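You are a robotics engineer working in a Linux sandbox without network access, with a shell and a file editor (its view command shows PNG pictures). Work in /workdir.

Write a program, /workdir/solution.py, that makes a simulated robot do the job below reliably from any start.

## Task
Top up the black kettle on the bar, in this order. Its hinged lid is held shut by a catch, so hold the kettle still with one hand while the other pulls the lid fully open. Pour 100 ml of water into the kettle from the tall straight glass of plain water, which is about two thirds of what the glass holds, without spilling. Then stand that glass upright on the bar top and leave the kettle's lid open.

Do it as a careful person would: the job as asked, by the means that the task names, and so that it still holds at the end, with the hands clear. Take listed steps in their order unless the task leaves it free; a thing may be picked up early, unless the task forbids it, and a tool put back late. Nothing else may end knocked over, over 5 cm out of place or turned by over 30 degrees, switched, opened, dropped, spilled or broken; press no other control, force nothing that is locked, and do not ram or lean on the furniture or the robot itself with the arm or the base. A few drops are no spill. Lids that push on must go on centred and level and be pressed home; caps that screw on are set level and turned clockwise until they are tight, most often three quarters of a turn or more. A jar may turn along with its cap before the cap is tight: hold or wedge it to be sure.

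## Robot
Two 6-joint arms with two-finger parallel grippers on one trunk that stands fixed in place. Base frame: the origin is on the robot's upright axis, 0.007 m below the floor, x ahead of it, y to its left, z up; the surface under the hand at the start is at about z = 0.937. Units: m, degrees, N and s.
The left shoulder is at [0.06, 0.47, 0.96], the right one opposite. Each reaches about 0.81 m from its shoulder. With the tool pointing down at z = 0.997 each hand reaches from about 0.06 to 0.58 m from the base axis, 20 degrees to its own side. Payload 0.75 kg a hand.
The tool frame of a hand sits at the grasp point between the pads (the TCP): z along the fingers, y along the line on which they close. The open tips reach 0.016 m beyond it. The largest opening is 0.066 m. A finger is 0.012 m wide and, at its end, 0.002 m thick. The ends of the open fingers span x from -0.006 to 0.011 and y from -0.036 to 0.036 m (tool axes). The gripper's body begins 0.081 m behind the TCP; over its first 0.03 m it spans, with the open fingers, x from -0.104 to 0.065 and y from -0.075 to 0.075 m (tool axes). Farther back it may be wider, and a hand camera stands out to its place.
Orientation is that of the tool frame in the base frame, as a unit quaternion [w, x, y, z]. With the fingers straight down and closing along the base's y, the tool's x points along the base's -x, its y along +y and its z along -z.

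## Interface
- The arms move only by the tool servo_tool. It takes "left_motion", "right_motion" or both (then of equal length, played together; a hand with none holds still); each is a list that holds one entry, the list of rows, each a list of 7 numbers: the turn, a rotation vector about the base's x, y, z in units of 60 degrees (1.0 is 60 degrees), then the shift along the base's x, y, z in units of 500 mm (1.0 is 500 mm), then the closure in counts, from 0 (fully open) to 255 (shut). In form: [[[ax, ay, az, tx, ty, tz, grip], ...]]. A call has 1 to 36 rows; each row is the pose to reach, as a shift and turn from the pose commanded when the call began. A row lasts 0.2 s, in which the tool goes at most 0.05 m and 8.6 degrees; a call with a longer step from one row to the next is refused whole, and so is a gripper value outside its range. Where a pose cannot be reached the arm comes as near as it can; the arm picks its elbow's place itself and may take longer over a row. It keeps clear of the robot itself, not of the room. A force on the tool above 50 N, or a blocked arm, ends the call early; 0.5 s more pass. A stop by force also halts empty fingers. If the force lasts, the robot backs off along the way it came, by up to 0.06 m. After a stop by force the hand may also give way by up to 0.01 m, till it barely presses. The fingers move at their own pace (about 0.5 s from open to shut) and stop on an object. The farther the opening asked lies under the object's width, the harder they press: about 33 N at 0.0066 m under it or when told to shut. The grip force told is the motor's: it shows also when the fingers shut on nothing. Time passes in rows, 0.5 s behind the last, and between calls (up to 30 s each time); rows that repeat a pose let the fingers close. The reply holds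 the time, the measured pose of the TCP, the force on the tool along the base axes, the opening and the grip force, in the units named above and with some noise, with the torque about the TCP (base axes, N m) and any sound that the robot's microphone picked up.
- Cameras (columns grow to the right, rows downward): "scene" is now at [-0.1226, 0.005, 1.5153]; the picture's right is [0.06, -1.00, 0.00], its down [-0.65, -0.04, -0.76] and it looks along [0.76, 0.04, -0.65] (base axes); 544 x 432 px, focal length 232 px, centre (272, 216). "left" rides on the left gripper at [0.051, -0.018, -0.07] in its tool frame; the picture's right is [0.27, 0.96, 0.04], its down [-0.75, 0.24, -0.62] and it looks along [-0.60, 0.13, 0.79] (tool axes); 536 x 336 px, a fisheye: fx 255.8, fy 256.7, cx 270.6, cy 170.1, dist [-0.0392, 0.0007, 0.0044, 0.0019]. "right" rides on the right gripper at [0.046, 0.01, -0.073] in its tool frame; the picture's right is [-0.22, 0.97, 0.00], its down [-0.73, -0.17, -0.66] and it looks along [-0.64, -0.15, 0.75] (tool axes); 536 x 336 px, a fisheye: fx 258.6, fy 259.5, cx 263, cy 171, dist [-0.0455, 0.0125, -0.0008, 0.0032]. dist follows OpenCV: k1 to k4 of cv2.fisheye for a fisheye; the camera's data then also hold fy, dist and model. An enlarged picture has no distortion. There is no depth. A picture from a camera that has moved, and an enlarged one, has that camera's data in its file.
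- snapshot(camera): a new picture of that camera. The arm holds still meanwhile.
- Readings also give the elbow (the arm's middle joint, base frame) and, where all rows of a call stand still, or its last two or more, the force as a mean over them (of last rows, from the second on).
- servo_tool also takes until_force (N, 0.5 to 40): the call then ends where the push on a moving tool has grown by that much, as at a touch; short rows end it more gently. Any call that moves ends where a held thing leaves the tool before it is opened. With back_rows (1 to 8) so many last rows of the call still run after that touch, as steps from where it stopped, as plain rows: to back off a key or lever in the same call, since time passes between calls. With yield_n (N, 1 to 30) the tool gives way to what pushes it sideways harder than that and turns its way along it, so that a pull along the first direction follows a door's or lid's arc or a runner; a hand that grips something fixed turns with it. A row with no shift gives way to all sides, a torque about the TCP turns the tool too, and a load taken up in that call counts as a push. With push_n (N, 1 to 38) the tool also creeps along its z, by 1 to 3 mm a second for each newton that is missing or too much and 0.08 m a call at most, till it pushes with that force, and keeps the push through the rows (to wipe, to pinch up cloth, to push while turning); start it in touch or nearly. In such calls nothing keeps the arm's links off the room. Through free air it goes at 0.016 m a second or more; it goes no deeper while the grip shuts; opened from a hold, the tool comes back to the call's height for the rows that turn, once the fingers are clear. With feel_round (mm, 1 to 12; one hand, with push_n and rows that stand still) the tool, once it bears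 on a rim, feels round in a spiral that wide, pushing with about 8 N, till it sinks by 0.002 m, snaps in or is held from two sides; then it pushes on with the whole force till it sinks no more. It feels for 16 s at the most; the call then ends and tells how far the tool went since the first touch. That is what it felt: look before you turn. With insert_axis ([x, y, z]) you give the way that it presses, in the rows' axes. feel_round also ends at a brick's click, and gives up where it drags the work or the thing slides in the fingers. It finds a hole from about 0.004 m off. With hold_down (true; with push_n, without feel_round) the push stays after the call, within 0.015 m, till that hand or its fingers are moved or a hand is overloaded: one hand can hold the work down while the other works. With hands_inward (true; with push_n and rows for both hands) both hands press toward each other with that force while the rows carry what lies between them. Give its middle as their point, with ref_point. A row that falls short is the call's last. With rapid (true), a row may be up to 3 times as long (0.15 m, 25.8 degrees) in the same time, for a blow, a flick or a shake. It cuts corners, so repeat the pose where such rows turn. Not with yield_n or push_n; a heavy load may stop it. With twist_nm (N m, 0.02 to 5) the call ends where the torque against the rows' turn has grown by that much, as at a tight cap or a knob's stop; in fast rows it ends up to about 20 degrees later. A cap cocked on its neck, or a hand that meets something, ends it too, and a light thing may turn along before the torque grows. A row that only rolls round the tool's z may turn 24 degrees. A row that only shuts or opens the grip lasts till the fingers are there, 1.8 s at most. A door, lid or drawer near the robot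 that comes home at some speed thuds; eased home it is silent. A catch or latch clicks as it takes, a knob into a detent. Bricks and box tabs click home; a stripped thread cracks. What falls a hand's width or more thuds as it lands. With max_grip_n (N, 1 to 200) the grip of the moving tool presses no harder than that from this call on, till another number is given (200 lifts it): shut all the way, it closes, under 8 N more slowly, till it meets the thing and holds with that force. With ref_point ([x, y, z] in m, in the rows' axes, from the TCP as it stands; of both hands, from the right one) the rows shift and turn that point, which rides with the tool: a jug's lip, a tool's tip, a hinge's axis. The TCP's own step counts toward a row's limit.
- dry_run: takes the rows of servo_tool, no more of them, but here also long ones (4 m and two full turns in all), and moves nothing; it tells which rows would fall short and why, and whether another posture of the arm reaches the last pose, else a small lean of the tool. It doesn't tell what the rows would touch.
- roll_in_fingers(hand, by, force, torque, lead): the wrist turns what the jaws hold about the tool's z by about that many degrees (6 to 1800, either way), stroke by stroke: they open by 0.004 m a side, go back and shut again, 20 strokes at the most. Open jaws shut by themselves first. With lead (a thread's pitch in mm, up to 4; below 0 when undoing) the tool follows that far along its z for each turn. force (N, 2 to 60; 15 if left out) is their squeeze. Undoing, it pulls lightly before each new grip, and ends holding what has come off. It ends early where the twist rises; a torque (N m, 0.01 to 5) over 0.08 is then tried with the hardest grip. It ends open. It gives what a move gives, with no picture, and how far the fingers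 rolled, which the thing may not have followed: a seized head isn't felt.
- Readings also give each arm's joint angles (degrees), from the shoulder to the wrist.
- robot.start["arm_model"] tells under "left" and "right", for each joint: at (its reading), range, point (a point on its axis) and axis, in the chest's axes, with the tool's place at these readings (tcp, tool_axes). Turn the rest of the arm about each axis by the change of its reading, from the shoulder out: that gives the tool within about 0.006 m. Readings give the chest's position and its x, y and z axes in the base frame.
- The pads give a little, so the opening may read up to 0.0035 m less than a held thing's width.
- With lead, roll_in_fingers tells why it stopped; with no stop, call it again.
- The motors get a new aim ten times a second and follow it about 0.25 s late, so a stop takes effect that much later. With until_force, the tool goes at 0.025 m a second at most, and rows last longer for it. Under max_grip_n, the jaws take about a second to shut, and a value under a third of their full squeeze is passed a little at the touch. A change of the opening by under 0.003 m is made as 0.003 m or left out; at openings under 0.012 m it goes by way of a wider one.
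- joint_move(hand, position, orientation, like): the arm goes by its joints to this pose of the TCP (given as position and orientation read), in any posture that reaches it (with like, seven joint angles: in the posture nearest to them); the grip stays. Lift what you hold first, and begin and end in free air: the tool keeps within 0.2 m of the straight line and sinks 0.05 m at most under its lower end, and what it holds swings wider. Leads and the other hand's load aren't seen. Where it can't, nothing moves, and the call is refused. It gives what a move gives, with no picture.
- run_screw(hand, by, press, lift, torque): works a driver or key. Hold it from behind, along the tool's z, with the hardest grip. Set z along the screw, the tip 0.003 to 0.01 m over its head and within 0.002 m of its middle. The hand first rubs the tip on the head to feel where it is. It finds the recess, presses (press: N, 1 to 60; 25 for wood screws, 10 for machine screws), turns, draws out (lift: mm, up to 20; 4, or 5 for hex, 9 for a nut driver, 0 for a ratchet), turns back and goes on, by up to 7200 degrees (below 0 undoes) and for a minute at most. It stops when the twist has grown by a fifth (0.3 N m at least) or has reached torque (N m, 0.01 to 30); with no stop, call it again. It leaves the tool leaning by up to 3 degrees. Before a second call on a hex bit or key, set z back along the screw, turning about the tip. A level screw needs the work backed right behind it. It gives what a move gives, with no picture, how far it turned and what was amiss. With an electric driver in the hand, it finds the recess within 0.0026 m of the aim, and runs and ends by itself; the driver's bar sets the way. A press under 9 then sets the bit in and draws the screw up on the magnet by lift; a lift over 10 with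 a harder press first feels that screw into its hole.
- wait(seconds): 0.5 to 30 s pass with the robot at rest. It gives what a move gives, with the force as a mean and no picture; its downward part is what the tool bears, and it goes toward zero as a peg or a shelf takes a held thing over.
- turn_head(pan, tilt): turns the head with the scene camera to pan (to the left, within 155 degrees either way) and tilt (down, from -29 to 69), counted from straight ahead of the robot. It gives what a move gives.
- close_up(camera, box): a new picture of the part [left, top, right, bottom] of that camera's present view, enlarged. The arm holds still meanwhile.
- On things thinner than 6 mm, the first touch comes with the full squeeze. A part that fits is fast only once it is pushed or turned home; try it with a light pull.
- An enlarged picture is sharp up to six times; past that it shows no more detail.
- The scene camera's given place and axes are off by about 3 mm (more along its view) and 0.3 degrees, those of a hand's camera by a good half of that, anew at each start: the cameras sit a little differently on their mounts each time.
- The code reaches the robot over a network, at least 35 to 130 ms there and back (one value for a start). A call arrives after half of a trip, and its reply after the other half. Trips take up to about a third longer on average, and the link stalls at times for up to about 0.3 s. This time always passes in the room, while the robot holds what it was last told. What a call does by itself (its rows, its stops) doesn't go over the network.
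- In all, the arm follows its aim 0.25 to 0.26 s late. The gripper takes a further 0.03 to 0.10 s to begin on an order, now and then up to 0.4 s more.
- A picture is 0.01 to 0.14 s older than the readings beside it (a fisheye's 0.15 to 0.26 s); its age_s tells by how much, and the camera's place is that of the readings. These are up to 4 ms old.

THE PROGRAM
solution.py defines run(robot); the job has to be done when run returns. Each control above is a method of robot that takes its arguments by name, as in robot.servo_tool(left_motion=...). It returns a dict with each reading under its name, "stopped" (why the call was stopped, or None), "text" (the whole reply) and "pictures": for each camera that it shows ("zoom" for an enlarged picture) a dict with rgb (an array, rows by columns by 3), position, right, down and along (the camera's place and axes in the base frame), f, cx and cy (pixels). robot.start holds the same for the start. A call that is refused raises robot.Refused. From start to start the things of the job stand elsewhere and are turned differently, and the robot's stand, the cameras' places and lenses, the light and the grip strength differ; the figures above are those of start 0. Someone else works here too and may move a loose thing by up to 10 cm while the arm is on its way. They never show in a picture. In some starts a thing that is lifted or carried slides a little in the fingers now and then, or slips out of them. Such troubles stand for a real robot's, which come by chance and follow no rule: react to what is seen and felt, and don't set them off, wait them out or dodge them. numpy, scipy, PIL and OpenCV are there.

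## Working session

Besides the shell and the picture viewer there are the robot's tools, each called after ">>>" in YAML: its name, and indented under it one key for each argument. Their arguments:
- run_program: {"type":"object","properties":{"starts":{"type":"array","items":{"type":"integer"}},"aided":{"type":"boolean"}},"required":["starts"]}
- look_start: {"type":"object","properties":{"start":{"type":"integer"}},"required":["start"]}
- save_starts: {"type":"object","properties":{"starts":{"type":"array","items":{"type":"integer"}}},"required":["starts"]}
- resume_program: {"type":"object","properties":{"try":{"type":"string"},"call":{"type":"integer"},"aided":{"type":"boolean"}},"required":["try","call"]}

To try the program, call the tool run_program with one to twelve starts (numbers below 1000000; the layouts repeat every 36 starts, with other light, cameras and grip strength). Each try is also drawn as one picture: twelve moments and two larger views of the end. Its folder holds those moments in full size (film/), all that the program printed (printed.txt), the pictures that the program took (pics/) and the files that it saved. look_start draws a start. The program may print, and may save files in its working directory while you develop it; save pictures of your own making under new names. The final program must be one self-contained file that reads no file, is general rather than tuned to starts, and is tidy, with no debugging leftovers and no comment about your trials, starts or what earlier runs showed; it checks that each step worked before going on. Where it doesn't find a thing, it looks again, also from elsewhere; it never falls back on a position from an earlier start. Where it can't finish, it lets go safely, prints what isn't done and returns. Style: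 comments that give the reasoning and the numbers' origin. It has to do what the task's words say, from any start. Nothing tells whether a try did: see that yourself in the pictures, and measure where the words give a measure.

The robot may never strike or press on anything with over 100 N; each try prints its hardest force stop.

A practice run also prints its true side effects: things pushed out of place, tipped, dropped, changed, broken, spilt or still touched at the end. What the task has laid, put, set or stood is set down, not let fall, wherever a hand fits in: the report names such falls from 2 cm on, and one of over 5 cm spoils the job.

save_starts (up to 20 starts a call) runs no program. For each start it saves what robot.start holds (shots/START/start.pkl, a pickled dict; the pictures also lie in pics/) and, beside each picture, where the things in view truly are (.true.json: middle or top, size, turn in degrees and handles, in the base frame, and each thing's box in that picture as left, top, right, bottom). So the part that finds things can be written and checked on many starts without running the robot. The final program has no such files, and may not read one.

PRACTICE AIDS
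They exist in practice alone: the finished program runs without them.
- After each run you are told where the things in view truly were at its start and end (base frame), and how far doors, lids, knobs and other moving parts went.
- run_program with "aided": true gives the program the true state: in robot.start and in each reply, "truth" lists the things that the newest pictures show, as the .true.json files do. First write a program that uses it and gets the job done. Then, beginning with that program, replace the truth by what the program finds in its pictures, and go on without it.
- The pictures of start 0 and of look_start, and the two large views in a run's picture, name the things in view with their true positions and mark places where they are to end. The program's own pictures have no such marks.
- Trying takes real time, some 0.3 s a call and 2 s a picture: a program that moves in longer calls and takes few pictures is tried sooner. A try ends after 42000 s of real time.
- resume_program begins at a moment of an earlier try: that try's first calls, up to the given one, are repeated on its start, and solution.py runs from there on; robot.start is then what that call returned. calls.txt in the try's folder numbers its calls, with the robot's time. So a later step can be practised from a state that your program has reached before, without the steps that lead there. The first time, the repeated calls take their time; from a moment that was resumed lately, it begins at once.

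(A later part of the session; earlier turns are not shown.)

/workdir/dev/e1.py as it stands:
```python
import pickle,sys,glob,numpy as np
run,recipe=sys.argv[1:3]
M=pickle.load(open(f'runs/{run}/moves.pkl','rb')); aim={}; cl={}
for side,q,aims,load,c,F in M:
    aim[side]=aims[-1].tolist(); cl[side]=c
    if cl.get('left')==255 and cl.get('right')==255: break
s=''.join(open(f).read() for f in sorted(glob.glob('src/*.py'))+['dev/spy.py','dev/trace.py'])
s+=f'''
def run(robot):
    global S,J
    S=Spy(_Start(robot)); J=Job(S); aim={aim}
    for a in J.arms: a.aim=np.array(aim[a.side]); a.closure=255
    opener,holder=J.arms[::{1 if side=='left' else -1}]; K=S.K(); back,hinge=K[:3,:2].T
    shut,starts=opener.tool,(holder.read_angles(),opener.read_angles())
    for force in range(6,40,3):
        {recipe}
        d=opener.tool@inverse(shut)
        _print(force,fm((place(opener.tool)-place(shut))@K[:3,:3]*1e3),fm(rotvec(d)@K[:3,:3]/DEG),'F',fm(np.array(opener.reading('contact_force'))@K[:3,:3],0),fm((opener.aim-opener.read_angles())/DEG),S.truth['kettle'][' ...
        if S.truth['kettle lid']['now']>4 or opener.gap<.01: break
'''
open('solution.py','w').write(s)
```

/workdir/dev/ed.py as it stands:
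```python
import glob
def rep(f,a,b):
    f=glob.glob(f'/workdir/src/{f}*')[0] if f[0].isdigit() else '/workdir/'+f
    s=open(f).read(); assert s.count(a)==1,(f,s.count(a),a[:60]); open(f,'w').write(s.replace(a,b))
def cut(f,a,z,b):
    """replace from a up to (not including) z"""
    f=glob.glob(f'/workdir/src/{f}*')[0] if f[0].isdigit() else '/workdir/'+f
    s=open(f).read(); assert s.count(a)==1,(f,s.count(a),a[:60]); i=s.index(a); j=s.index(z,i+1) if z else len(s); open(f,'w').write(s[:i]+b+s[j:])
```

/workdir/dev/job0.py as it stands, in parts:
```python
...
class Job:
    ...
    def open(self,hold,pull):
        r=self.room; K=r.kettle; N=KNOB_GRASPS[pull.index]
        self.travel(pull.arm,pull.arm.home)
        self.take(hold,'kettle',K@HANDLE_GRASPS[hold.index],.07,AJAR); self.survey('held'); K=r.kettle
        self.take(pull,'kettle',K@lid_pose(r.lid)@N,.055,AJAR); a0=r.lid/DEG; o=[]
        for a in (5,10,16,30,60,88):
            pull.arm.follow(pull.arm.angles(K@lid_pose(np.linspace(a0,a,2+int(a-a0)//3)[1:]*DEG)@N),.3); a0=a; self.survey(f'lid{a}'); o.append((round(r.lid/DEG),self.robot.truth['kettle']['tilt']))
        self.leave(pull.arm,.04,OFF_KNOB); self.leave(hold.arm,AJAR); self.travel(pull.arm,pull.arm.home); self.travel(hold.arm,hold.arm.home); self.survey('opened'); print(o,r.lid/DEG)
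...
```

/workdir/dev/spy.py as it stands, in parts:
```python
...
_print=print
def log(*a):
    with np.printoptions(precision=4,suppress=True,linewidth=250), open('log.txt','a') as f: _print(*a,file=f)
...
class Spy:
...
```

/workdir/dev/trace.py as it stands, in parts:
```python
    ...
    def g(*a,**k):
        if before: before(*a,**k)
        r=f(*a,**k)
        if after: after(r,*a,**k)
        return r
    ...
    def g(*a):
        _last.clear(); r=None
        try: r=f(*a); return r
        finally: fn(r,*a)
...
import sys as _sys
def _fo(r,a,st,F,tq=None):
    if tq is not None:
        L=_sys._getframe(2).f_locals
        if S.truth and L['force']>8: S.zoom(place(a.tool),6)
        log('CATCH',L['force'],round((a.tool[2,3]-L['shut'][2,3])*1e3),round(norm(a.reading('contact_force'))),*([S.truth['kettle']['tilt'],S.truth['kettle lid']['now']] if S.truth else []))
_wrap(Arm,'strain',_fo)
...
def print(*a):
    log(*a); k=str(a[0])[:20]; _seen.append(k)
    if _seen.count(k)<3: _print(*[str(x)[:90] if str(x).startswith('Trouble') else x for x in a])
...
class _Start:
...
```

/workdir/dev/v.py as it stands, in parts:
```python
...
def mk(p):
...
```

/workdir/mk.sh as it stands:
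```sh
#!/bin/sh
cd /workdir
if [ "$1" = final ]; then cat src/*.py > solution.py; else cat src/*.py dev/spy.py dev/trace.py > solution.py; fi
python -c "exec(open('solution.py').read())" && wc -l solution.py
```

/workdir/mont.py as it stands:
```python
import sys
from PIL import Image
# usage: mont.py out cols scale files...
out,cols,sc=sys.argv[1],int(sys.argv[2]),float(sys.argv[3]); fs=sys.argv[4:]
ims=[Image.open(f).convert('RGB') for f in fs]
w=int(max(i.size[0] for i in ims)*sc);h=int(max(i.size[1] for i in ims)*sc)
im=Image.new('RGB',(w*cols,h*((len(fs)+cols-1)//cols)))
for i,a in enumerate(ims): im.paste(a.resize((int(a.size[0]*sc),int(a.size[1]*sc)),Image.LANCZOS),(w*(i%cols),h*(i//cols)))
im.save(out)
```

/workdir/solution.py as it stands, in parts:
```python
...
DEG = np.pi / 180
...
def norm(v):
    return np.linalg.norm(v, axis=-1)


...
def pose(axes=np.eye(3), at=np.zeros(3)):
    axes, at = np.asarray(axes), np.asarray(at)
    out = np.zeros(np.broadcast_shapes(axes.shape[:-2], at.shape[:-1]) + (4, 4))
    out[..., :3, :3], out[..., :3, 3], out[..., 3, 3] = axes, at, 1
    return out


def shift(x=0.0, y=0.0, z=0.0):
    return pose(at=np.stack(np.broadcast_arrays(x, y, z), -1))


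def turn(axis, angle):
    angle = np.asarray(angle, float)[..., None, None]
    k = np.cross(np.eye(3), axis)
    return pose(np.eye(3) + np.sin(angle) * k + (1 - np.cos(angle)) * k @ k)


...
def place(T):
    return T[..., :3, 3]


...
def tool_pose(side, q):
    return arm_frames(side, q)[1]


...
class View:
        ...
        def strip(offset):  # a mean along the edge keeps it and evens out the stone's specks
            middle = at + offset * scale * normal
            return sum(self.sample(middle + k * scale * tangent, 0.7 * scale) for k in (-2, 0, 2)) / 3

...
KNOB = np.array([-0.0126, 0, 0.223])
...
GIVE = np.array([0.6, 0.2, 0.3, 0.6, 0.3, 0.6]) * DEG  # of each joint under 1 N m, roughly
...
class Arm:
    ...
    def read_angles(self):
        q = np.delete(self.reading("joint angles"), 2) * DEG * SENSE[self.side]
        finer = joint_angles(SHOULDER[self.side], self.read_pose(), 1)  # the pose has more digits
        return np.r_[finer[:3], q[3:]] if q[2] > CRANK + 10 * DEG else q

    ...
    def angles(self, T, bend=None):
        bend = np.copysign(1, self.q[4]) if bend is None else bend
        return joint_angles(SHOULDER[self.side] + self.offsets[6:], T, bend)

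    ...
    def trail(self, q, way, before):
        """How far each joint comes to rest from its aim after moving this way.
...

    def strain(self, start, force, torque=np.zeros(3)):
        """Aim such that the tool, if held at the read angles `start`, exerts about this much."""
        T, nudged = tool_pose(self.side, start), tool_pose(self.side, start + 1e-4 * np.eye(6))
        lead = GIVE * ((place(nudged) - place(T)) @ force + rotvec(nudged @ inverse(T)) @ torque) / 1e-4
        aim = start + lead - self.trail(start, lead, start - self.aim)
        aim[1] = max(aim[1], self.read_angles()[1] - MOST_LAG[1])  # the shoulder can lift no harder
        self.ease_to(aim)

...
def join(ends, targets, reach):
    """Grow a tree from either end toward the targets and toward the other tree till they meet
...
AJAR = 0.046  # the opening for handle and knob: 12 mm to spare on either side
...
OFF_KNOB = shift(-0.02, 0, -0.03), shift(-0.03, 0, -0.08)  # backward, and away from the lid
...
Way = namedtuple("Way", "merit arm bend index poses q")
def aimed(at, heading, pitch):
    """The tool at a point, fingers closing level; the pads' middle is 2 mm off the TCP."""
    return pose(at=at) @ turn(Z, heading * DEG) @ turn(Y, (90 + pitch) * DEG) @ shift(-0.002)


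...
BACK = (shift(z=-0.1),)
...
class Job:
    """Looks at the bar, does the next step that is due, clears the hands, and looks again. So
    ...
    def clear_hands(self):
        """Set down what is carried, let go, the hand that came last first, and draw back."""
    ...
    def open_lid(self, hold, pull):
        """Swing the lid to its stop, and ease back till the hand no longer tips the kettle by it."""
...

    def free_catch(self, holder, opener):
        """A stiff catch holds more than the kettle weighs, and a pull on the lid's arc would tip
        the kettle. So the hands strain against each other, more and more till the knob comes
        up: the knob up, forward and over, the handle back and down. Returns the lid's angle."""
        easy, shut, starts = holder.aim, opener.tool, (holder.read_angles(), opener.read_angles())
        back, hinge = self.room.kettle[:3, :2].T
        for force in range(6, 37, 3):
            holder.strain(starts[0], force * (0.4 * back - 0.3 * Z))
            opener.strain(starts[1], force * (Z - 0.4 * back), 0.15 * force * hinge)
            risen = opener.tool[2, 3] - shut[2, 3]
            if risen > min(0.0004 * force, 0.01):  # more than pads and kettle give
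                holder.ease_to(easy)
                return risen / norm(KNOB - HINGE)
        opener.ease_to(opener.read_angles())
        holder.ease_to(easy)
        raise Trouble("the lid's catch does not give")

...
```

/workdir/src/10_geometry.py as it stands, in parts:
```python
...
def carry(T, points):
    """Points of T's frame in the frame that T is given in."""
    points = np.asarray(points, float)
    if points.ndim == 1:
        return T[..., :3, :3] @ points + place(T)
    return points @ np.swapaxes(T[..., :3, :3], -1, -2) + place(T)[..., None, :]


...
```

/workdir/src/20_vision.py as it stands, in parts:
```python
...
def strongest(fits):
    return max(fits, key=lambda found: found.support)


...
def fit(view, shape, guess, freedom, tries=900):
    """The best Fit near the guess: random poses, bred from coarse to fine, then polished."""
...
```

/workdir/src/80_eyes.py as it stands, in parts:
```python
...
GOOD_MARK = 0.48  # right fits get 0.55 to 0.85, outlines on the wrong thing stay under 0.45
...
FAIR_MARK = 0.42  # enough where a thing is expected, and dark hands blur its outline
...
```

>>> resume_program:
  try: "043_start162"
  call: 70
  aided: true

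```text
start 162: the program crashed; ended at 185 s after 26 calls; force stops 1, the hardest at 50 N; side effects: kettle was pushed out of place; kettle lid is still touched; kettle is still touched; picture: runs/044_start162/film.png
truly, at the start (base frame, m): kettle middle [0.573, -0.18, 1.022], turned -77.0 degrees; kettle lid middle [0.567, -0.153, 1.123], turned to -0.0 degrees (shut 0.0, open 82.0); tall glass middle [0.693, 0.313, 0.999], turned -83.0 degrees; bar top top [0.781, 0.019, 0.924], turned -96.0 degrees; kettle switch middle [0.484, -0.225, 0.946], turned to -0.0 degrees (shut 0.0, open 14.0); light switch rocker middle [0.573, -0.724, 1.287], turned to 7.0 degrees (shut -7.0, open 7.0)
truly, at the end (base frame, m): kettle middle [0.479, -0.105, 1.024], turned -167.0 degrees; kettle lid middle [0.506, -0.101, 1.125], turned to 0.0 degrees (shut 0.0, open 82.0); tall glass middle [0.693, 0.313, 0.999], turned -83.0 degrees; bar top top [0.781, 0.019, 0.924], turned -96.0 degrees; kettle switch middle [0.436, -0.014, 0.949], turned to 0.0 degrees (shut 0.0, open 14.0); right bar cupboard drawer middle [0.625, -0.267, 0.772], slid to 0.0 (shut 0.0, open 0.455)
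truly, parts that move: kettle lid turns from 0 (shut) to 82 (open) degrees: -0 at the start, -0 to 0.2 on the way, 0 at the end; kettle switch turns from 0 (shut) to 14 (open) degrees: -0 at the start, -0 to -0 on the way, 0 at the end; light switch rocker turns from -7 (shut) to 7 (open) degrees: 7 at the start, 7 to 7 on the way, 7 at the end; gift box lid turns from 0 (shut) to 170 (open) degrees: -0 at the start, -0 to -0 on the way, -0 at the end; right bar cupboard drawer slides from 0 (shut) to 455 (open) mm: 0 at the start, 0 to 0 on the way, 0 at the end; top left bar cupboard drawer slides from 0 (shut) to 455 (open) mm: 0 at the start, 0 to 0 on the way, 0 at the end
6 [0.5 0.4 0.7] [0.7 0.2 0.2] F [15 1 -22] [-0.5 -3.4 -1.4 1.6 0.7 -0.8] 0 0.1
9 [0.8 0.5 1.3] [1.2 0.6 0.5] F [8 1 -20] [-0.7 -3.7 -1.5 2.3 1.1 -0.6] 0 0.1
12 [1.9 0.3 1.9] [1.4 0.8 0.8] F [22 1 -30] [-0.9 -3.9 -1.9 2.7 1.4 -0.4] 1 0.1
15 [1.5 0.6 2.0] [1.5 1.0 0.9] F [26 2 -32] [-1.0 -4.3 -2.1 3.0 1.6 -0.2] 1 0.2
18 [1.7 0.4 2.3] [1.5 1.0 1.0] F [18 1 -31] [-1.2 -4.6 -2.5 3.2 1.8 -0.2] 1 0.2
21 [1.4 -0.5 5.9] [1.0 1.4 0.9] F [17 2 -30] [-1.4 -4.8 -2.6 3.0 1.7 -0.1] 1 0.1
24 [1.0 -1.4 9.8] [0.6 1.7 0.8] F [25 -0 -35] [-1.7 -4.8 -2.6 3.0 1.7 -0.3] 2 0.1
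Traceback (most recent call last):
  File "solution.py", line 1979, in run
    holder.strain(starts[0], force * (0.4 * back - 0.3 * Z)); opener.strain(starts[1], force * (Z - 0.4 * back), 0*hinge)
                                                              ~~~~~~~~~~~~~^^^^^^^^^^^^^^^^^^^^^^^^^^^^^^^^^^^^^^^^^^^^^^
  File "solution.py", line 1876, in g
    r=f(*a,**k)
  File "solution.py", line 778, in strain
    self.ease_to(aim)
    ~~~~~~~~~~~~^^^^^
  File "solution.py", line 781, in ease_to
    self.play(np.linspace(self.aim, aim, 5)[1:])
    ~~~~~~~~~^^^^^^^^^^^^^^^^^^^^^^^^^^^^^^^^^^^
  File "solution.py", line 1876, in g
    r=f(*a,**k)
  File "solution.py", line 717, in play
    self.take_in(self.robot.servo_tool(**{f"{self.side}_motion": [rows.tolist()]}), part[-1])
    ~~~~~~~~~~~~^^^^^^^^^^^^^^^^^^^^^^^^^^^^^^^^^^^^^^^^^^^^^^^^^^^^^^^^^^^^^^^^^^^^^^^^^^^^^
  File "solution.py", line 740, in take_in
    raise Trouble(reply["stopped"])
<run_path>.Trouble: stopped in row 4 (right hand): the force on the tool passed its limit at 50 N (the readings are from after the stop); the commanded pose is now the measured one
```

```bash
cd /workdir && sed -i 's/^        {recipe}/        try: {recipe}\n        except Trouble as e: _print("stop"); break/' dev/e1.py && python dev/e1.py 043_start162 "holder.strain(starts[0], min(force,12) * (0.4 * back - 0.3 * Z)); opener.strain(starts[1], 9 * (Z - 0.4 * back), 0*hinge) if force<10 else opener.ease_to(opener.aim+joint_angles(SHOULDER[opener.side],pose(at=place(opener.read_pose()))@turn(hinge,2*DEG)@pose(opener.read_pose()[:3,:3]),np.sign(opener.q[4]))-opener.read_angles()); S.zoom(place(opener.tool),6)"
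```

```text
(no output)
```

>>> resume_program:
  try: "043_start162"
  call: 70
  aided: true

```text
start 162: the program ran to its end; ended at 195 s after 38 calls; force stops 0; side effects: kettle was pushed out of place; kettle lid is still touched; kettle is still touched; picture: runs/045_start162/film.png
truly, at the start (base frame, m): kettle middle [0.573, -0.18, 1.022], turned -77.0 degrees; kettle lid middle [0.567, -0.153, 1.123], turned to -0.0 degrees (shut 0.0, open 82.0); tall glass middle [0.693, 0.313, 0.999], turned -83.0 degrees; bar top top [0.781, 0.019, 0.924], turned -96.0 degrees; kettle switch middle [0.484, -0.225, 0.946], turned to -0.0 degrees (shut 0.0, open 14.0); light switch rocker middle [0.573, -0.724, 1.287], turned to 7.0 degrees (shut -7.0, open 7.0)
truly, at the end (base frame, m): kettle middle [0.481, -0.102, 1.022], turned -166.0 degrees; kettle lid middle [0.508, -0.096, 1.132], turned to 8.7 degrees (shut 0.0, open 82.0); tall glass middle [0.693, 0.313, 0.999], turned -83.0 degrees; bar top top [0.781, 0.019, 0.924], turned -96.0 degrees; kettle switch middle [0.435, -0.014, 0.946], turned to 0.0 degrees (shut 0.0, open 14.0); right bar cupboard drawer middle [0.625, -0.267, 0.772], slid to 0.0 (shut 0.0, open 0.455)
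truly, parts that move: kettle lid turns from 0 (shut) to 82 (open) degrees: -0 at the start, -0 to 8.7 on the way, 8.7 at the end; kettle switch turns from 0 (shut) to 14 (open) degrees: -0 at the start, -0 to -0 on the way, 0 at the end; light switch rocker turns from -7 (shut) to 7 (open) degrees: 7 at the start, 7 to 7 on the way, 7 at the end; right bar cupboard drawer slides from 0 (shut) to 455 (open) mm: 0 at the start, 0 to 0 on the way, 0 at the end
6 [-0.3 0.3 1.2] [0.5 0.4 0.1] F [16 3 -24] [-0.7 -3.7 -1.8 1.6 0.6 -0.6] 0 0.1
9 [0.1 0.1 0.9] [0.6 0.4 0.1] F [16 1 -24] [-0.7 -3.7 -1.8 1.7 0.6 -0.6] 0 0.1
12 [-0.8 -0.7 1.8] [1.2 2.7 0.8] F [-16 -2 -6] [-0.7 -4.2 -0.6 2.4 1.4 -0.8] 0 0.1
15 [-1.4 -1.2 2.0] [1.0 4.5 0.6] F [-20 -3 -5] [-0.8 -4.3 -0.5 2.3 1.3 -1.1] 0 0.1
18 [-1.7 -0.7 1.9] [0.6 6.8 0.4] F [-23 -3 -5] [-0.7 -4.2 -1.0 1.6 0.9 -0.3] 0 0.1
21 [-1.8 -1.2 2.5] [0.9 9.2 0.5] F [-19 -5 -7] [-0.8 -4.2 -0.9 1.8 0.8 -0.1] 0 0.1
24 [-2.0 -1.1 2.7] [0.9 11.0 0.6] F [-20 -3 -7] [-0.8 -4.3 -0.6 2.4 1.0 -0.8] 0 0.1
27 [-2.4 -0.8 2.7] [0.8 13.0 0.3] F [-21 -3 -6] [-0.7 -4.2 -0.8 2.1 0.8 -0.5] 0 0.1
30 [-2.2 -0.9 2.9] [1.2 15.4 0.5] F [-17 -2 -8] [-0.8 -4.2 -0.7 2.4 1.0 -0.3] 0 0.1
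33 [-2.6 -0.3 3.2] [1.0 17.4 0.2] F [-19 -3 -5] [-0.7 -4.2 -0.8 2.1 0.9 -0.1] 0 0.1
36 [1.6 -1.1 13.9] [0.5 20.7 0.5] F [-14 -3 -4] [-0.8 -3.3 -0.8 1.7 1.1 0.4] 0 8.7
```

```bash
cd /workdir; cp -r src src_v4; python - <<'E'
exec(open('dev/ed.py').read())
cut('50','    def strain(','        aim[1] = max(','''    def strain(self, T, force):
        """Aim such that the tool, if it is held at pose T, exerts about this force."""
        q, start = self.read_angles(), self.angles(T) - self.offsets[:6]
        levers = place(tool_pose(self.side, start + 1e-4 * np.eye(6)) - tool_pose(self.side, start)) / 1e-4
        target = start + GIVE * (levers @ force)
        aim = target - self.trail(start, target - q, q - self.aim)
''')
cut('90','    def free_catch(','            risen = opener','''    def free_catch(self, holder, opener):
        """A stiff catch holds more than the kettle weighs, and a pull on the lid's arc would tip
        the kettle. So the hands strain against each other: the knob up and forward, the handle
        back and down. Pulled much harder than 12 N, the pads slide off the knob; so they roll
        toward the hinge instead, which wedges the knob and prises the lid up. Returns its angle."""
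        easy, held, shut = holder.aim, holder.tool, opener.tool
        back, hinge = self.room.kettle[:3, :2].T
        for force, roll in [(6, 0), (9, 0), *((12, roll) for roll in range(0, 31, 3))]:
            holder.strain(held, force * (0.4 * back - 0.3 * Z))
            rolled = pose(turn(hinge, roll * DEG)[:3, :3] @ shut[:3, :3], place(shut))
            opener.strain(rolled, force * (Z - 0.4 * back))
''')
rep('90','min(0.0004 * force, 0.01)','min(0.0004 * (force + roll), 0.008)')
rep('dev/trace.py','''def _fo(r,a,st,F,tq=None):
    if tq is not None:''','''def _fo(r,a,st,F):
    if F[2]>0:''')
rep('dev/trace.py',"log('CATCH',L['force'],","log('CATCH',L['force']+L['roll'],")
E
cat > dev/e2.py <<'E'
"""e2.py run: resume program from both-hands grasp of the first opening; prints call number"""
import pickle,sys,glob,re,numpy as np
D={}
for run in sys.argv[1:]:
    M=pickle.load(open(f'runs/{run}/moves.pkl','rb')); aim={}; cl={}
    for side,q,aims,load,c,F in M:
        aim[side]=aims[-1].tolist(); cl[side]=c
        if cl.get('left')==255 and cl.get('right')==255: break
    L=open(f'runs/{run}/log.txt').read().split('CATCH')[0]
    t=re.findall(r'#\d+ \w t(\S+)',L)[-3]; call=[l.split()[0] for l in open(f'runs/{run}/calls.txt') if l.split()[1]==t]
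    off={s:(np.r_[np.array(a.split(),float)*np.pi/180,np.array(b.split(),float)/1e3]).tolist() for s,a,b in re.findall(r'True (\w+) \[(.*?)\] \[(.*?)\]',L)}
    i=int(re.findall(r'P(\d+) aim',L)[-1]); r=pickle.load(open(f'runs/{run}/pics.pkl','rb'))[i]['room']
    h,p=map(int,re.findall(r'OPEN.*\((\d+),(\d+),z',L)[-1])
    D[run]=(q.tolist(),aim,off,{k:r[k].tolist() for k in('bar','kettle','glass','kettle_home')},side,h,p); print(run,call)
s=''.join(open(f).read() for f in sorted(glob.glob('src/*.py'))+['dev/spy.py','dev/trace.py'])
s+=f'''
def run(robot):
    global S,J
    S=Spy(_Start(robot)); J=Job(S)
    q,aim,off,r,side,h,p=min({D}.values(),key=lambda d:norm(J.arms[d[4]=='right'].read_angles()-d[0]))
    for a in J.arms: a.aim=np.array(aim[a.side]); a.closure=255; a.offsets=np.array(off[a.side])
    for k in r: setattr(J.room,k,np.array(r[k]))
    opener,holder=J.arms[::1 if side=='left' else -1]; J.take=lambda *a:0
    G=[aimed(KNOB,h,p)@shift(z=-.002)]*4
    try: J.open_lid(Way(0,holder,0,0,G,0),Way(0,opener,0,0,G,0)); J.engaged=[(holder,AJAR,BACK),(opener,AJAR,OFF_KNOB)]; J.clear_hands()
    except Trouble as e: print(e)
    _print(*[l.strip()[6:] if l[0]=='C' else l[-14:].strip() for l in open('log.txt') if l.startswith(('CATCH','SWING'))],sep=' | ')
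'''
open('solution.py','w').write(s)
E
python dev/e2.py 043_start162 040_start127 041_start134 039_start122 041_start142
```

```text
043_start162 ['70']
040_start127 ['54']
041_start134 ['69']
039_start122 ['30']
041_start142 ['64']
```

>>> resume_program:
  try: "043_start162"
  call: 70
  aided: true

```text
start 162: the program ran to its end; ended at 242 s after 50 calls; force stops 0; side effects: kettle was pushed out of place; picture: runs/046_start162/film.png
truly, at the start (base frame, m): kettle middle [0.573, -0.18, 1.022], turned -77.0 degrees; kettle lid middle [0.567, -0.153, 1.123], turned to -0.0 degrees (shut 0.0, open 82.0); tall glass middle [0.693, 0.313, 0.999], turned -83.0 degrees; bar top top [0.781, 0.019, 0.924], turned -96.0 degrees; kettle switch middle [0.484, -0.225, 0.946], turned to -0.0 degrees (shut 0.0, open 14.0); light switch rocker middle [0.573, -0.724, 1.287], turned to 7.0 degrees (shut -7.0, open 7.0)
truly, at the end (base frame, m): kettle middle [0.474, -0.108, 1.022], turned -167.0 degrees; kettle lid middle [0.453, -0.114, 1.181], turned to 82.0 degrees (shut 0.0, open 82.0); tall glass middle [0.693, 0.313, 0.999], turned -83.0 degrees; bar top top [0.781, 0.019, 0.924], turned -96.0 degrees
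truly, parts that move: kettle lid turns from 0 (shut) to 82 (open) degrees: -0 at the start, -0 to 82 on the way, 82 at the end; kettle switch turns from 0 (shut) to 14 (open) degrees: -0 at the start, -0 to -0 on the way, 0 at the end; light switch rocker turns from -7 (shut) to 7 (open) degrees: 7 at the start, 7 to 7 on the way, 7 at the end; right bar cupboard drawer slides from 0 (shut) to 455 (open) mm: 0 at the start, 0 to 0 on the way, 0 at the end
6 1 12 0 0.1 | 9 0 20 0 0.1 | 12 2 37 0 0.1 | 15 2 25 0 0.1 | 18 2 24 0 0.1 | 21 3 23 0 0.1 | 24 4 23 0 0.1 | 27 5 22 0 0.1 | 30 6 17 0 0.1 | 33 14 15 0 7.5 | ] 82.0 tilt 1
```

>>> resume_program:
  try: "040_start127"
  call: 54
  aided: true

```text
start 127: the program ran to its end; ended at 169 s after 27 calls; force stops 0; side effects: none; picture: runs/047_start127/film.png
truly, at the start (base frame, m): kettle middle [0.422, 0.005, 1.021], turned -94.0 degrees; kettle lid middle [0.424, 0.033, 1.122], turned to -0.0 degrees (shut 0.0, open 82.0); tall glass middle [0.416, 0.39, 0.998], turned 4.0 degrees; bar top top [0.651, 0.189, 0.923], turned -87.0 degrees; light switch rocker middle [0.563, -0.577, 1.286], turned to 7.0 degrees (shut -7.0, open 7.0); top left bar cupboard drawer middle [0.506, 0.481, 0.771], slid to 0.0 (shut 0.0, open 0.455)
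truly, at the end (base frame, m): kettle middle [0.406, 0.004, 1.021], turned -108.0 degrees; kettle lid middle [0.4, -0.017, 1.18], turned to 82.0 degrees (shut 0.0, open 82.0); tall glass middle [0.416, 0.39, 0.998], turned 4.0 degrees; bar top top [0.651, 0.189, 0.923], turned -87.0 degrees; light switch rocker middle [0.563, -0.577, 1.286], turned to 7.0 degrees (shut -7.0, open 7.0)
truly, parts that move: kettle lid turns from 0 (shut) to 82 (open) degrees: -0 at the start, -0 to 82 on the way, 82 at the end; light switch rocker turns from -7 (shut) to 7 (open) degrees: 7 at the start, 7 to 7 on the way, 7 at the end; top left bar cupboard drawer slides from 0 (shut) to 455 (open) mm: 0 at the start, 0 to 0 on the way, 0 at the end; kettle switch turns from 0 (shut) to 14 (open) degrees: -0 at the start, -0 to -0 on the way, 0 at the end; right bar cupboard drawer slides from 0 (shut) to 455 (open) mm: 0 at the start, 0 to 0 on the way, 0 at the end; gift box lid turns from 0 (shut) to 170 (open) degrees: -0 at the start, -0 to -0 on the way, -0 at the end
6 0 11 0 0.1 | 9 4 19 0 3.2 | ] 82.0 tilt 0 | ] 80.9 tilt 0
```

>>> resume_program:
  try: "041_start134"
  call: 69
  aided: true

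```text
start 134: the program ran to its end; ended at 205 s after 38 calls; force stops 0; side effects: kettle was pushed out of place; picture: runs/048_start134/film.png
truly, at the start (base frame, m): kettle middle [0.483, -0.011, 1.024], turned -45.0 degrees; kettle lid middle [0.464, 0.01, 1.124], turned to -0.0 degrees (shut 0.0, open 82.0); tall glass middle [0.534, 0.445, 1.001], turned 166.0 degrees; bar top top [0.659, 0.157, 0.926], turned -91.0 degrees; light switch rocker middle [0.513, -0.6, 1.289], turned to 7.0 degrees (shut -7.0, open 7.0); kettle switch middle [0.432, -0.096, 0.948], turned to -0.0 degrees (shut 0.0, open 14.0)
truly, at the end (base frame, m): kettle middle [0.411, -0.014, 1.024], turned -120.0 degrees; kettle lid middle [0.4, -0.033, 1.182], turned to 81.9 degrees (shut 0.0, open 82.0); tall glass middle [0.534, 0.445, 1.001], turned 166.0 degrees; bar top top [0.659, 0.157, 0.926], turned -91.0 degrees; light switch rocker middle [0.513, -0.6, 1.289], turned to 7.0 degrees (shut -7.0, open 7.0)
truly, parts that move: kettle lid turns from 0 (shut) to 82 (open) degrees: -0 at the start, -0 to 82 on the way, 81.9 at the end; light switch rocker turns from -7 (shut) to 7 (open) degrees: 7 at the start, 7 to 7 on the way, 7 at the end; kettle switch turns from 0 (shut) to 14 (open) degrees: -0 at the start, -0 to -0 on the way, 0 at the end; gift box lid turns from 0 (shut) to 170 (open) degrees: -0 at the start, -0 to -0 on the way, -0 at the end; right bar cupboard drawer slides from 0 (shut) to 455 (open) mm: 0 at the start, 0 to 0 on the way, 0 at the end
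6 1 18 0 0.0 | 9 0 19 0 0.1 | 12 0 28 0 0.1 | 15 1 19 0 0.2 | 18 12 19 0 9.3 | ] 82.0 tilt 0 | ] 79.8 tilt 0
```

>>> resume_program:
  try: "039_start122"
  call: 30
  aided: true

```text
start 122: the program ran to its end; ended at 82 s after 23 calls; force stops 0; side effects: kettle is still touched; picture: runs/049_start122/film.png
truly, at the start (base frame, m): kettle middle [0.498, -0.084, 1.033], turned 105.0 degrees; kettle lid middle [0.505, -0.111, 1.133], turned to -0.0 degrees (shut 0.0, open 82.0); tall glass middle [0.587, 0.092, 1.01], turned -165.0 degrees; hip flask cap middle [0.694, -0.491, 1.027], turned -113.0 degrees; right bar cupboard drawer middle [0.486, -0.376, 0.782], slid to 0.0 (shut 0.0, open 0.455); round hip flask middle [0.694, -0.491, 0.982], turned -113.0 degrees
truly, at the end (base frame, m): kettle middle [0.504, -0.083, 1.033], turned 105.0 degrees; kettle lid middle [0.511, -0.11, 1.133], turned to -0.0 degrees (shut 0.0, open 82.0); tall glass middle [0.587, 0.092, 1.01], turned -165.0 degrees; bar top top [0.64, -0.089, 0.935], turned -95.0 degrees; kettle switch middle [0.592, -0.035, 0.957], turned to 0.0 degrees (shut 0.0, open 14.0); top left bar cupboard drawer middle [0.541, 0.221, 0.782], slid to 0.0 (shut 0.0, open 0.455); mixing glass middle [0.885, -0.022, 1.009], turned -125.0 degrees; julep strainer middle [0.82, -0.3, 0.946], turned -104.0 degrees
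truly, parts that move: kettle lid turns from 0 (shut) to 82 (open) degrees: -0 at the start, -0 to 0.2 on the way, -0 at the end; right bar cupboard drawer slides from 0 (shut) to 455 (open) mm: 0 at the start, 0 to 0 on the way, 0 at the end; kettle switch turns from 0 (shut) to 14 (open) degrees: -0 at the start, -0 to -0 on the way, 0 at the end; top left bar cupboard drawer slides from 0 (shut) to 455 (open) mm: 0 at the start, 0 to 0 on the way, 0 at the end
stopped in row 28 (right hand): the held thing left the tool; the commanded pose is now the measured one
6 0 16 0 0.1 | 9 0 22 0 0.1 | 12 1 20 1 0.1 | 15 2 25 1 0.1 | 18 5 28 3 0.2 | 21 9 26 3 0.1
```

>>> resume_program:
  try: "041_start142"
  call: 64
  aided: true

```text
start 142: the program ran to its end; ended at 195 s after 32 calls; force stops 0; side effects: kettle was pushed out of place; picture: runs/050_start142/film.png
truly, at the start (base frame, m): kettle middle [0.449, -0.027, 1.019], turned 57.0 degrees; kettle lid middle [0.433, -0.05, 1.12], turned to -0.0 degrees (shut 0.0, open 82.0); tall glass middle [0.626, 0.31, 0.996], turned 38.0 degrees; bar top top [0.677, 0.088, 0.921], turned -91.0 degrees; light switch rocker middle [0.532, -0.67, 1.284], turned to 7.0 degrees (shut -7.0, open 7.0)
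truly, at the end (base frame, m): kettle middle [0.408, -0.065, 1.019], turned 94.0 degrees; kettle lid middle [0.406, -0.043, 1.177], turned to 82.0 degrees (shut 0.0, open 82.0); tall glass middle [0.626, 0.31, 0.996], turned 38.0 degrees; bar top top [0.677, 0.088, 0.921], turned -91.0 degrees; light switch rocker middle [0.532, -0.67, 1.284], turned to 7.0 degrees (shut -7.0, open 7.0)
truly, parts that move: kettle lid turns from 0 (shut) to 82 (open) degrees: -0 at the start, -0 to 82 on the way, 82 at the end; light switch rocker turns from -7 (shut) to 7 (open) degrees: 7 at the start, 7 to 7 on the way, 7 at the end; top left bar cupboard drawer slides from 0 (shut) to 455 (open) mm: 0 at the start, 0 to 0 on the way, 0 at the end; right bar cupboard drawer slides from 0 (shut) to 455 (open) mm: 0 at the start, 0 to 0 on the way, 0 at the end; kettle switch turns from 0 (shut) to 14 (open) degrees: 0 at the start, 0 to 0 on the way, 0 at the end
6 0 13 0 0.1 | 9 1 17 0 0.1 | 12 1 18 0 0.1 | 15 8 20 0 6.1 | ] 82.0 tilt 1
```

```bash
cd /workdir && grep OPEN runs/039_start122/log.txt; grep -v TRUTH runs/049_start122/log.txt | cut -c1-80 | sed -n '7,22p'; P=runs/049_start122/pics; python mont.py pics/a.png 2 0.9 $(ls $P/*zoom.png | sed -n '1p;$p')
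```

```text
OPEN left (180,12,z0.12) 1.0 (270,16,z0.23) 0.87
CATCH 9 0 22 0 0.1
  #6 l t63.6 [0.475 -0.021 1.052] F [12 -17 12] gap 0.0156 33.1  
  #7 r t65.0 [0.508 -0.123 1.163] F [-3 8 -19] gap 0.0204 33.5  
CATCH 12 1 20 1 0.1
  #9 l t66.6 [0.475 -0.021 1.052] F [12 -16 11] gap 0.0156 32.9  
  #10 r t68.1 [0.507 -0.122 1.163] F [-7 0 -24] gap 0.0204 33.0  
CATCH 15 2 25 1 0.1
  #12 l t69.7 [0.474 -0.021 1.051] F [7 -13 11] gap 0.0156 32.7  
  #13 r t71.1 [0.504 -0.120 1.166] F [-12 -2 -25] gap 0.0204 33.4  
CATCH 18 5 28 3 0.2
  #15 l t72.7 [0.474 -0.023 1.052] F [-11 2 3] gap 0.0156 32.8  
  #16 r t74.2 [0.504 -0.122 1.170] F [-11 -2 -23] gap 0.0204 32.6  
CATCH 21 9 26 3 0.1
  #18 l t75.8 [0.475 -0.024 1.054] F [2 -6 4] gap 0.0156 32.9  
  #19 r t82.4 [0.497 -0.075 1.206] F [2 2 0] gap 0.0 23.2 stopped in row 28 (rig
stopped in row 28 (right hand): the held thing left the tool; the commanded pose
```

View /workdir/pics/a.png

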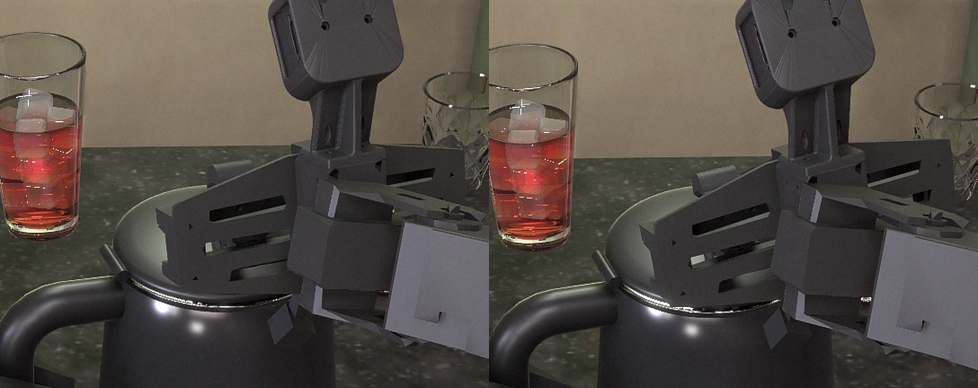

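```bash
cd /workdir && python - <<'E'
exec(open('dev/ed.py').read())
cut('90','        for force, roll in [','            risen = opener','''        for effort in range(6, 43, 3):  # newtons, and beyond the pull's limit degrees
            pull, brace = min(effort, 12), min(effort, 27)
            holder.strain(held, brace * (0.4 * back - 0.3 * Z))
            rolled = pose(turn(hinge, (effort - pull) * DEG)[:3, :3] @ shut[:3, :3], place(shut))
            opener.strain(rolled, pull * Z - 0.4 * brace * back)
''')
rep('90','(force + roll)','effort')
rep('dev/trace.py',"L['force']+L['roll']","L['effort']"); rep('dev/trace.py',"L['force']","L['effort']")
E
python dev/e2.py 043_start162 040_start127 041_start134 039_start122 041_start142 >/dev/null
```

```text
(no output)
```

>>> resume_program:
  try: "039_start122"
  call: 30
  aided: true

```text
start 122: the program ran to its end; ended at 124 s after 39 calls; force stops 0; side effects: none; picture: runs/051_start122/film.png
truly, at the start (base frame, m): kettle middle [0.498, -0.084, 1.033], turned 105.0 degrees; kettle lid middle [0.505, -0.111, 1.133], turned to -0.0 degrees (shut 0.0, open 82.0); tall glass middle [0.587, 0.092, 1.01], turned -165.0 degrees; hip flask cap middle [0.694, -0.491, 1.027], turned -113.0 degrees; right bar cupboard drawer middle [0.486, -0.376, 0.782], slid to 0.0 (shut 0.0, open 0.455); round hip flask middle [0.694, -0.491, 0.982], turned -113.0 degrees
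truly, at the end (base frame, m): kettle middle [0.497, -0.085, 1.033], turned 103.0 degrees; kettle lid middle [0.492, -0.064, 1.191], turned to 82.0 degrees (shut 0.0, open 82.0); tall glass middle [0.587, 0.092, 1.01], turned -165.0 degrees; bar top top [0.64, -0.089, 0.935], turned -95.0 degrees
truly, parts that move: kettle lid turns from 0 (shut) to 82 (open) degrees: -0 at the start, -0 to 82 on the way, 82 at the end; right bar cupboard drawer slides from 0 (shut) to 455 (open) mm: 0 at the start, 0 to 0 on the way, 0 at the end; kettle switch turns from 0 (shut) to 14 (open) degrees: 0 at the start, 0 to 0 on the way, 0 at the end; top left bar cupboard drawer slides from 0 (shut) to 455 (open) mm: 0 at the start, 0 to 0 on the way, 0 at the end
6 0 16 0 0.1 | 9 0 22 0 0.1 | 12 1 20 1 0.1 | 15 3 31 1 0.2 | 18 3 29 2 0.2 | 21 13 25 0 10.6 | ] 82.0 tilt 0 | ] 79.9 tilt 0
```

>>> resume_program:
  try: "043_start162"
  call: 70
  aided: true

```text
start 162: the program ran to its end; ended at 242 s after 50 calls; force stops 0; side effects: kettle was pushed out of place; picture: runs/052_start162/film.png
truly, at the start (base frame, m): kettle middle [0.573, -0.18, 1.022], turned -77.0 degrees; kettle lid middle [0.567, -0.153, 1.123], turned to -0.0 degrees (shut 0.0, open 82.0); tall glass middle [0.693, 0.313, 0.999], turned -83.0 degrees; bar top top [0.781, 0.019, 0.924], turned -96.0 degrees; kettle switch middle [0.484, -0.225, 0.946], turned to -0.0 degrees (shut 0.0, open 14.0); light switch rocker middle [0.573, -0.724, 1.287], turned to 7.0 degrees (shut -7.0, open 7.0)
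truly, at the end (base frame, m): kettle middle [0.475, -0.11, 1.022], turned -168.0 degrees; kettle lid middle [0.453, -0.115, 1.181], turned to 81.9 degrees (shut 0.0, open 82.0); tall glass middle [0.693, 0.313, 0.999], turned -83.0 degrees; bar top top [0.781, 0.019, 0.924], turned -96.0 degrees
truly, parts that move: kettle lid turns from 0 (shut) to 82 (open) degrees: -0 at the start, -0 to 82 on the way, 81.9 at the end; kettle switch turns from 0 (shut) to 14 (open) degrees: -0 at the start, -0 to -0 on the way, 0 at the end; light switch rocker turns from -7 (shut) to 7 (open) degrees: 7 at the start, 7 to 7 on the way, 7 at the end; right bar cupboard drawer slides from 0 (shut) to 455 (open) mm: 0 at the start, 0 to 0 on the way, 0 at the end
6 0 18 0 0.1 | 9 1 21 0 0.1 | 12 2 34 0 0.1 | 15 2 22 0 0.1 | 18 2 20 0 0.1 | 21 3 20 0 0.1 | 24 3 19 0 0.1 | 27 4 20 0 0.0 | 30 5 15 0 0.1 | 33 13 10 0 6.3 | ] 82.0 tilt 0
```

```bash
cd /workdir && ./mk.sh; cat > dev/a22.py <<'E'
import re,glob,numpy as np
n=set()
for f in sorted(glob.glob('runs/0[2-9]*/log.txt')+glob.glob('runs/1*/log.txt')):
    L=open(f).read(); 
    pre=re.split(r'FILL|LEAD glass',L)[0]; G=[np.array(eval(x)) for x in re.findall(r' G (\[.*?\])',pre)]
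    if G: n.add(f.split('start')[1])
    if G and np.linalg.norm(G[0]-G[-1])>.005: print(f,'glass moved',G[0],G[-1])
    post=re.split(r'LEAD|OPEN',L,maxsplit=1)[1:]
    if post and 'guess' in post[0]: print(f,'search mid-run',set(re.findall(r'guess \w+',post[0])))
print(len(n))
E
python dev/a22.py; cat runs/042_start168/printed.txt | head; ls runs/042_start168
```

```text
1974 solution.py
runs/026_start1/log.txt search mid-run {'guess kettle'}
runs/026_start5/log.txt search mid-run {'guess kettle'}
runs/026_start9/log.txt search mid-run {'guess kettle'}
runs/028_start1/log.txt search mid-run {'guess kettle'}
runs/028_start15/log.txt search mid-run {'guess kettle'}
runs/028_start30/log.txt search mid-run {'guess kettle'}
runs/029_start18/log.txt search mid-run {'guess kettle'}
runs/029_start2/log.txt search mid-run {'guess kettle'}
runs/029_start22/log.txt search mid-run {'guess kettle'}
runs/032_start12/log.txt search mid-run {'guess kettle'}
runs/032_start2/log.txt search mid-run {'guess kettle'}
runs/032_start22/log.txt search mid-run {'guess kettle'}
runs/039_start124/log.txt search mid-run {'guess kettle'}
42
Trouble: the glass has slid by 73 mm in the fingers
Done: about 106 ml poured.
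O l-61 Gr Pr Pr l83 l16 [72.2 53.9 36.5 33.8] scene [72.2 32.0]
calls.txt
film
film.png
log.txt
moves.pkl
pics
pics.pkl
printed.txt
solution.py
```

```bash
cd /workdir && grep -H '^Trouble' runs/0[2-5]*/log.txt | sed 's/runs\///; s/\/log.txt:Trouble//; s/by [0-9]* mm//; s/row [0-9]*//' | cut -c1-90 | grep -v 'slid\|limit' | sort | uniq -c | tail -30
```

```text
      1 023_start23: the left hand fell short
      8 023_start24: the hands cannot bring the kettle to where it is needed
      4 023_start35: the left arm has no free way
      1 026_start1: stopped in  (right hand): the held thing left the tool; the commanded pose is 
      1 026_start9: the hands cannot bring the kettle to where it is needed
      5 029_start12:  steps farther than a row can; nothing moved
      3 029_start12: the left fingers shut to 0 mm at the kettle
     13 029_start22: the right arm has no free way
     15 029_start2: the right arm has no free way
      1 029_start30: stopped in  (right hand): the held thing left the tool; the commanded pose is
      6 029_start30: the glass does not come to stand
      1 029_start30: the glass does not sit in the hand as it should
     14 029_start33: the right arm has no free way
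      2 032_start12: stopped in  (right hand): the arm was blocked; the commanded pose is now the 
      1 032_start2:  steps farther than a row can; nothing moved
      1 032_start2: the left hand fell short
     15 038_start115: the glass does not come to stand
      1 039_start124: the right hand fell short
      1 039_start127: the left hand does not see the kettle where it was
```

```bash
cd /workdir && cat > dev/a23.py <<'E'
exec(open('dev/v.py').read().split("if __name__")[0])
def one(f):
    R=[]; rng=np.random.default_rng(len(f)+int(f[-11:-9].strip('t'))); n=0; P=pickle.load(open(f,'rb'))
    for i,p in enumerate(P):
        if p['tag']=='check': n+=1
        if not(p['tag']=='aim glass' or p['tag']=='check' and n<3): continue
        v,sh,r=mk(p); T=p['fit'][0]; fr=p['freedom']
        for d in(.02,.03,.04,.06,.08,.1):
            a=rng.uniform(0,6.28); G=shift(d*np.cos(a),d*np.sin(a))@T
            if p['tag']=='check': g=fit(v,sh,G,fr); ok=g.mark>FAIR_MARK and norm(place(g.pose)-place(G))<.015
            else: f1=fr*.008/fr[-1,1]; g=strongest(fit(v,sh,G,w*f1) for w in(.8,1.6)); ok=g.mark>GOOD_MARK
            R.append((0 if p['tag']=='check' else 2 if P[i-1]['tag']=='aim glass' else 1,d,ok,norm(carry(g.pose,.07*Z)-carry(T,.07*Z)),g.mark,p['fit'][1]))
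    return R
if __name__=='__main__':
    import multiprocessing as mp
    R=np.array(sum(mp.Pool(2).map(one,sorted(glob.glob('runs/04[012]*/pics.pkl'))),[]))
    for k in range(3):
        print('kind',k,'true marks',np.percentile(R[R[:,0]==k,5],[0,10,50])*100)
        for d in np.unique(R[:,1]):
            m=R[(R[:,0]==k)&(R[:,1]==d)]; bad=m[(m[:,2]>0)&(m[:,3]>.012)]
            print('  ',d,len(m),'accepted',int(m[:,2].sum()),'wrong',(bad[:,3]*1e3).round(),(bad[:,4]*100).round())
E
time OMP_NUM_THREADS=1 python dev/a23.py
```

```text
kind 0 true marks [59.7 61.9 65.8]
   0.02 36 accepted 0 wrong [] []
   0.03 36 accepted 0 wrong [] []
   0.04 36 accepted 0 wrong [] []
   0.06 36 accepted 0 wrong [] []
   0.08 36 accepted 0 wrong [] []
   0.1 36 accepted 0 wrong [] []
kind 1 true marks [54.5 61.1 66.6]
   0.02 30 accepted 30 wrong [] []
   0.03 30 accepted 30 wrong [] []
   0.04 30 accepted 30 wrong [] []
   0.06 30 accepted 22 wrong [67.] [58.]
   0.08 30 accepted 5 wrong [ 61.  93. 104.  43.  26.] [49. 58. 53. 51. 50.]
   0.1 30 accepted 8 wrong [102.  89. 115.  97. 111. 128.  93.  95.] [49. 56. 52. 49. 49. 57. 49. 50.]
kind 2 true marks [57.8 59.8 68.6]
   0.02 30 accepted 30 wrong [] []
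   0.03 30 accepted 30 wrong [] []
   0.04 30 accepted 28 wrong [57.] [53.]
   0.06 30 accepted 15 wrong [62. 19. 18. 61. 37. 63. 17. 65. 87. 61.] [54. 52. 51. 62. 49. 56. 57. 51. 55. 57.]
   0.08 30 accepted 13 wrong [101.  89.  85.  66.  58.  66.  87.  64.  94.  64.  63.] [51. 56. 51. 60. 49. 48. 56. 58. 52. 55. 55.]
   0.1 30 accepted 9 wrong [ 94.  90. 112.  91.  99. 113.  64.  82.  81.] [49. 55. 48. 49. 50. 56. 49. 54. 50.]
real	1m58.023s
user	3m43.362s
sys	0m1.955s
```

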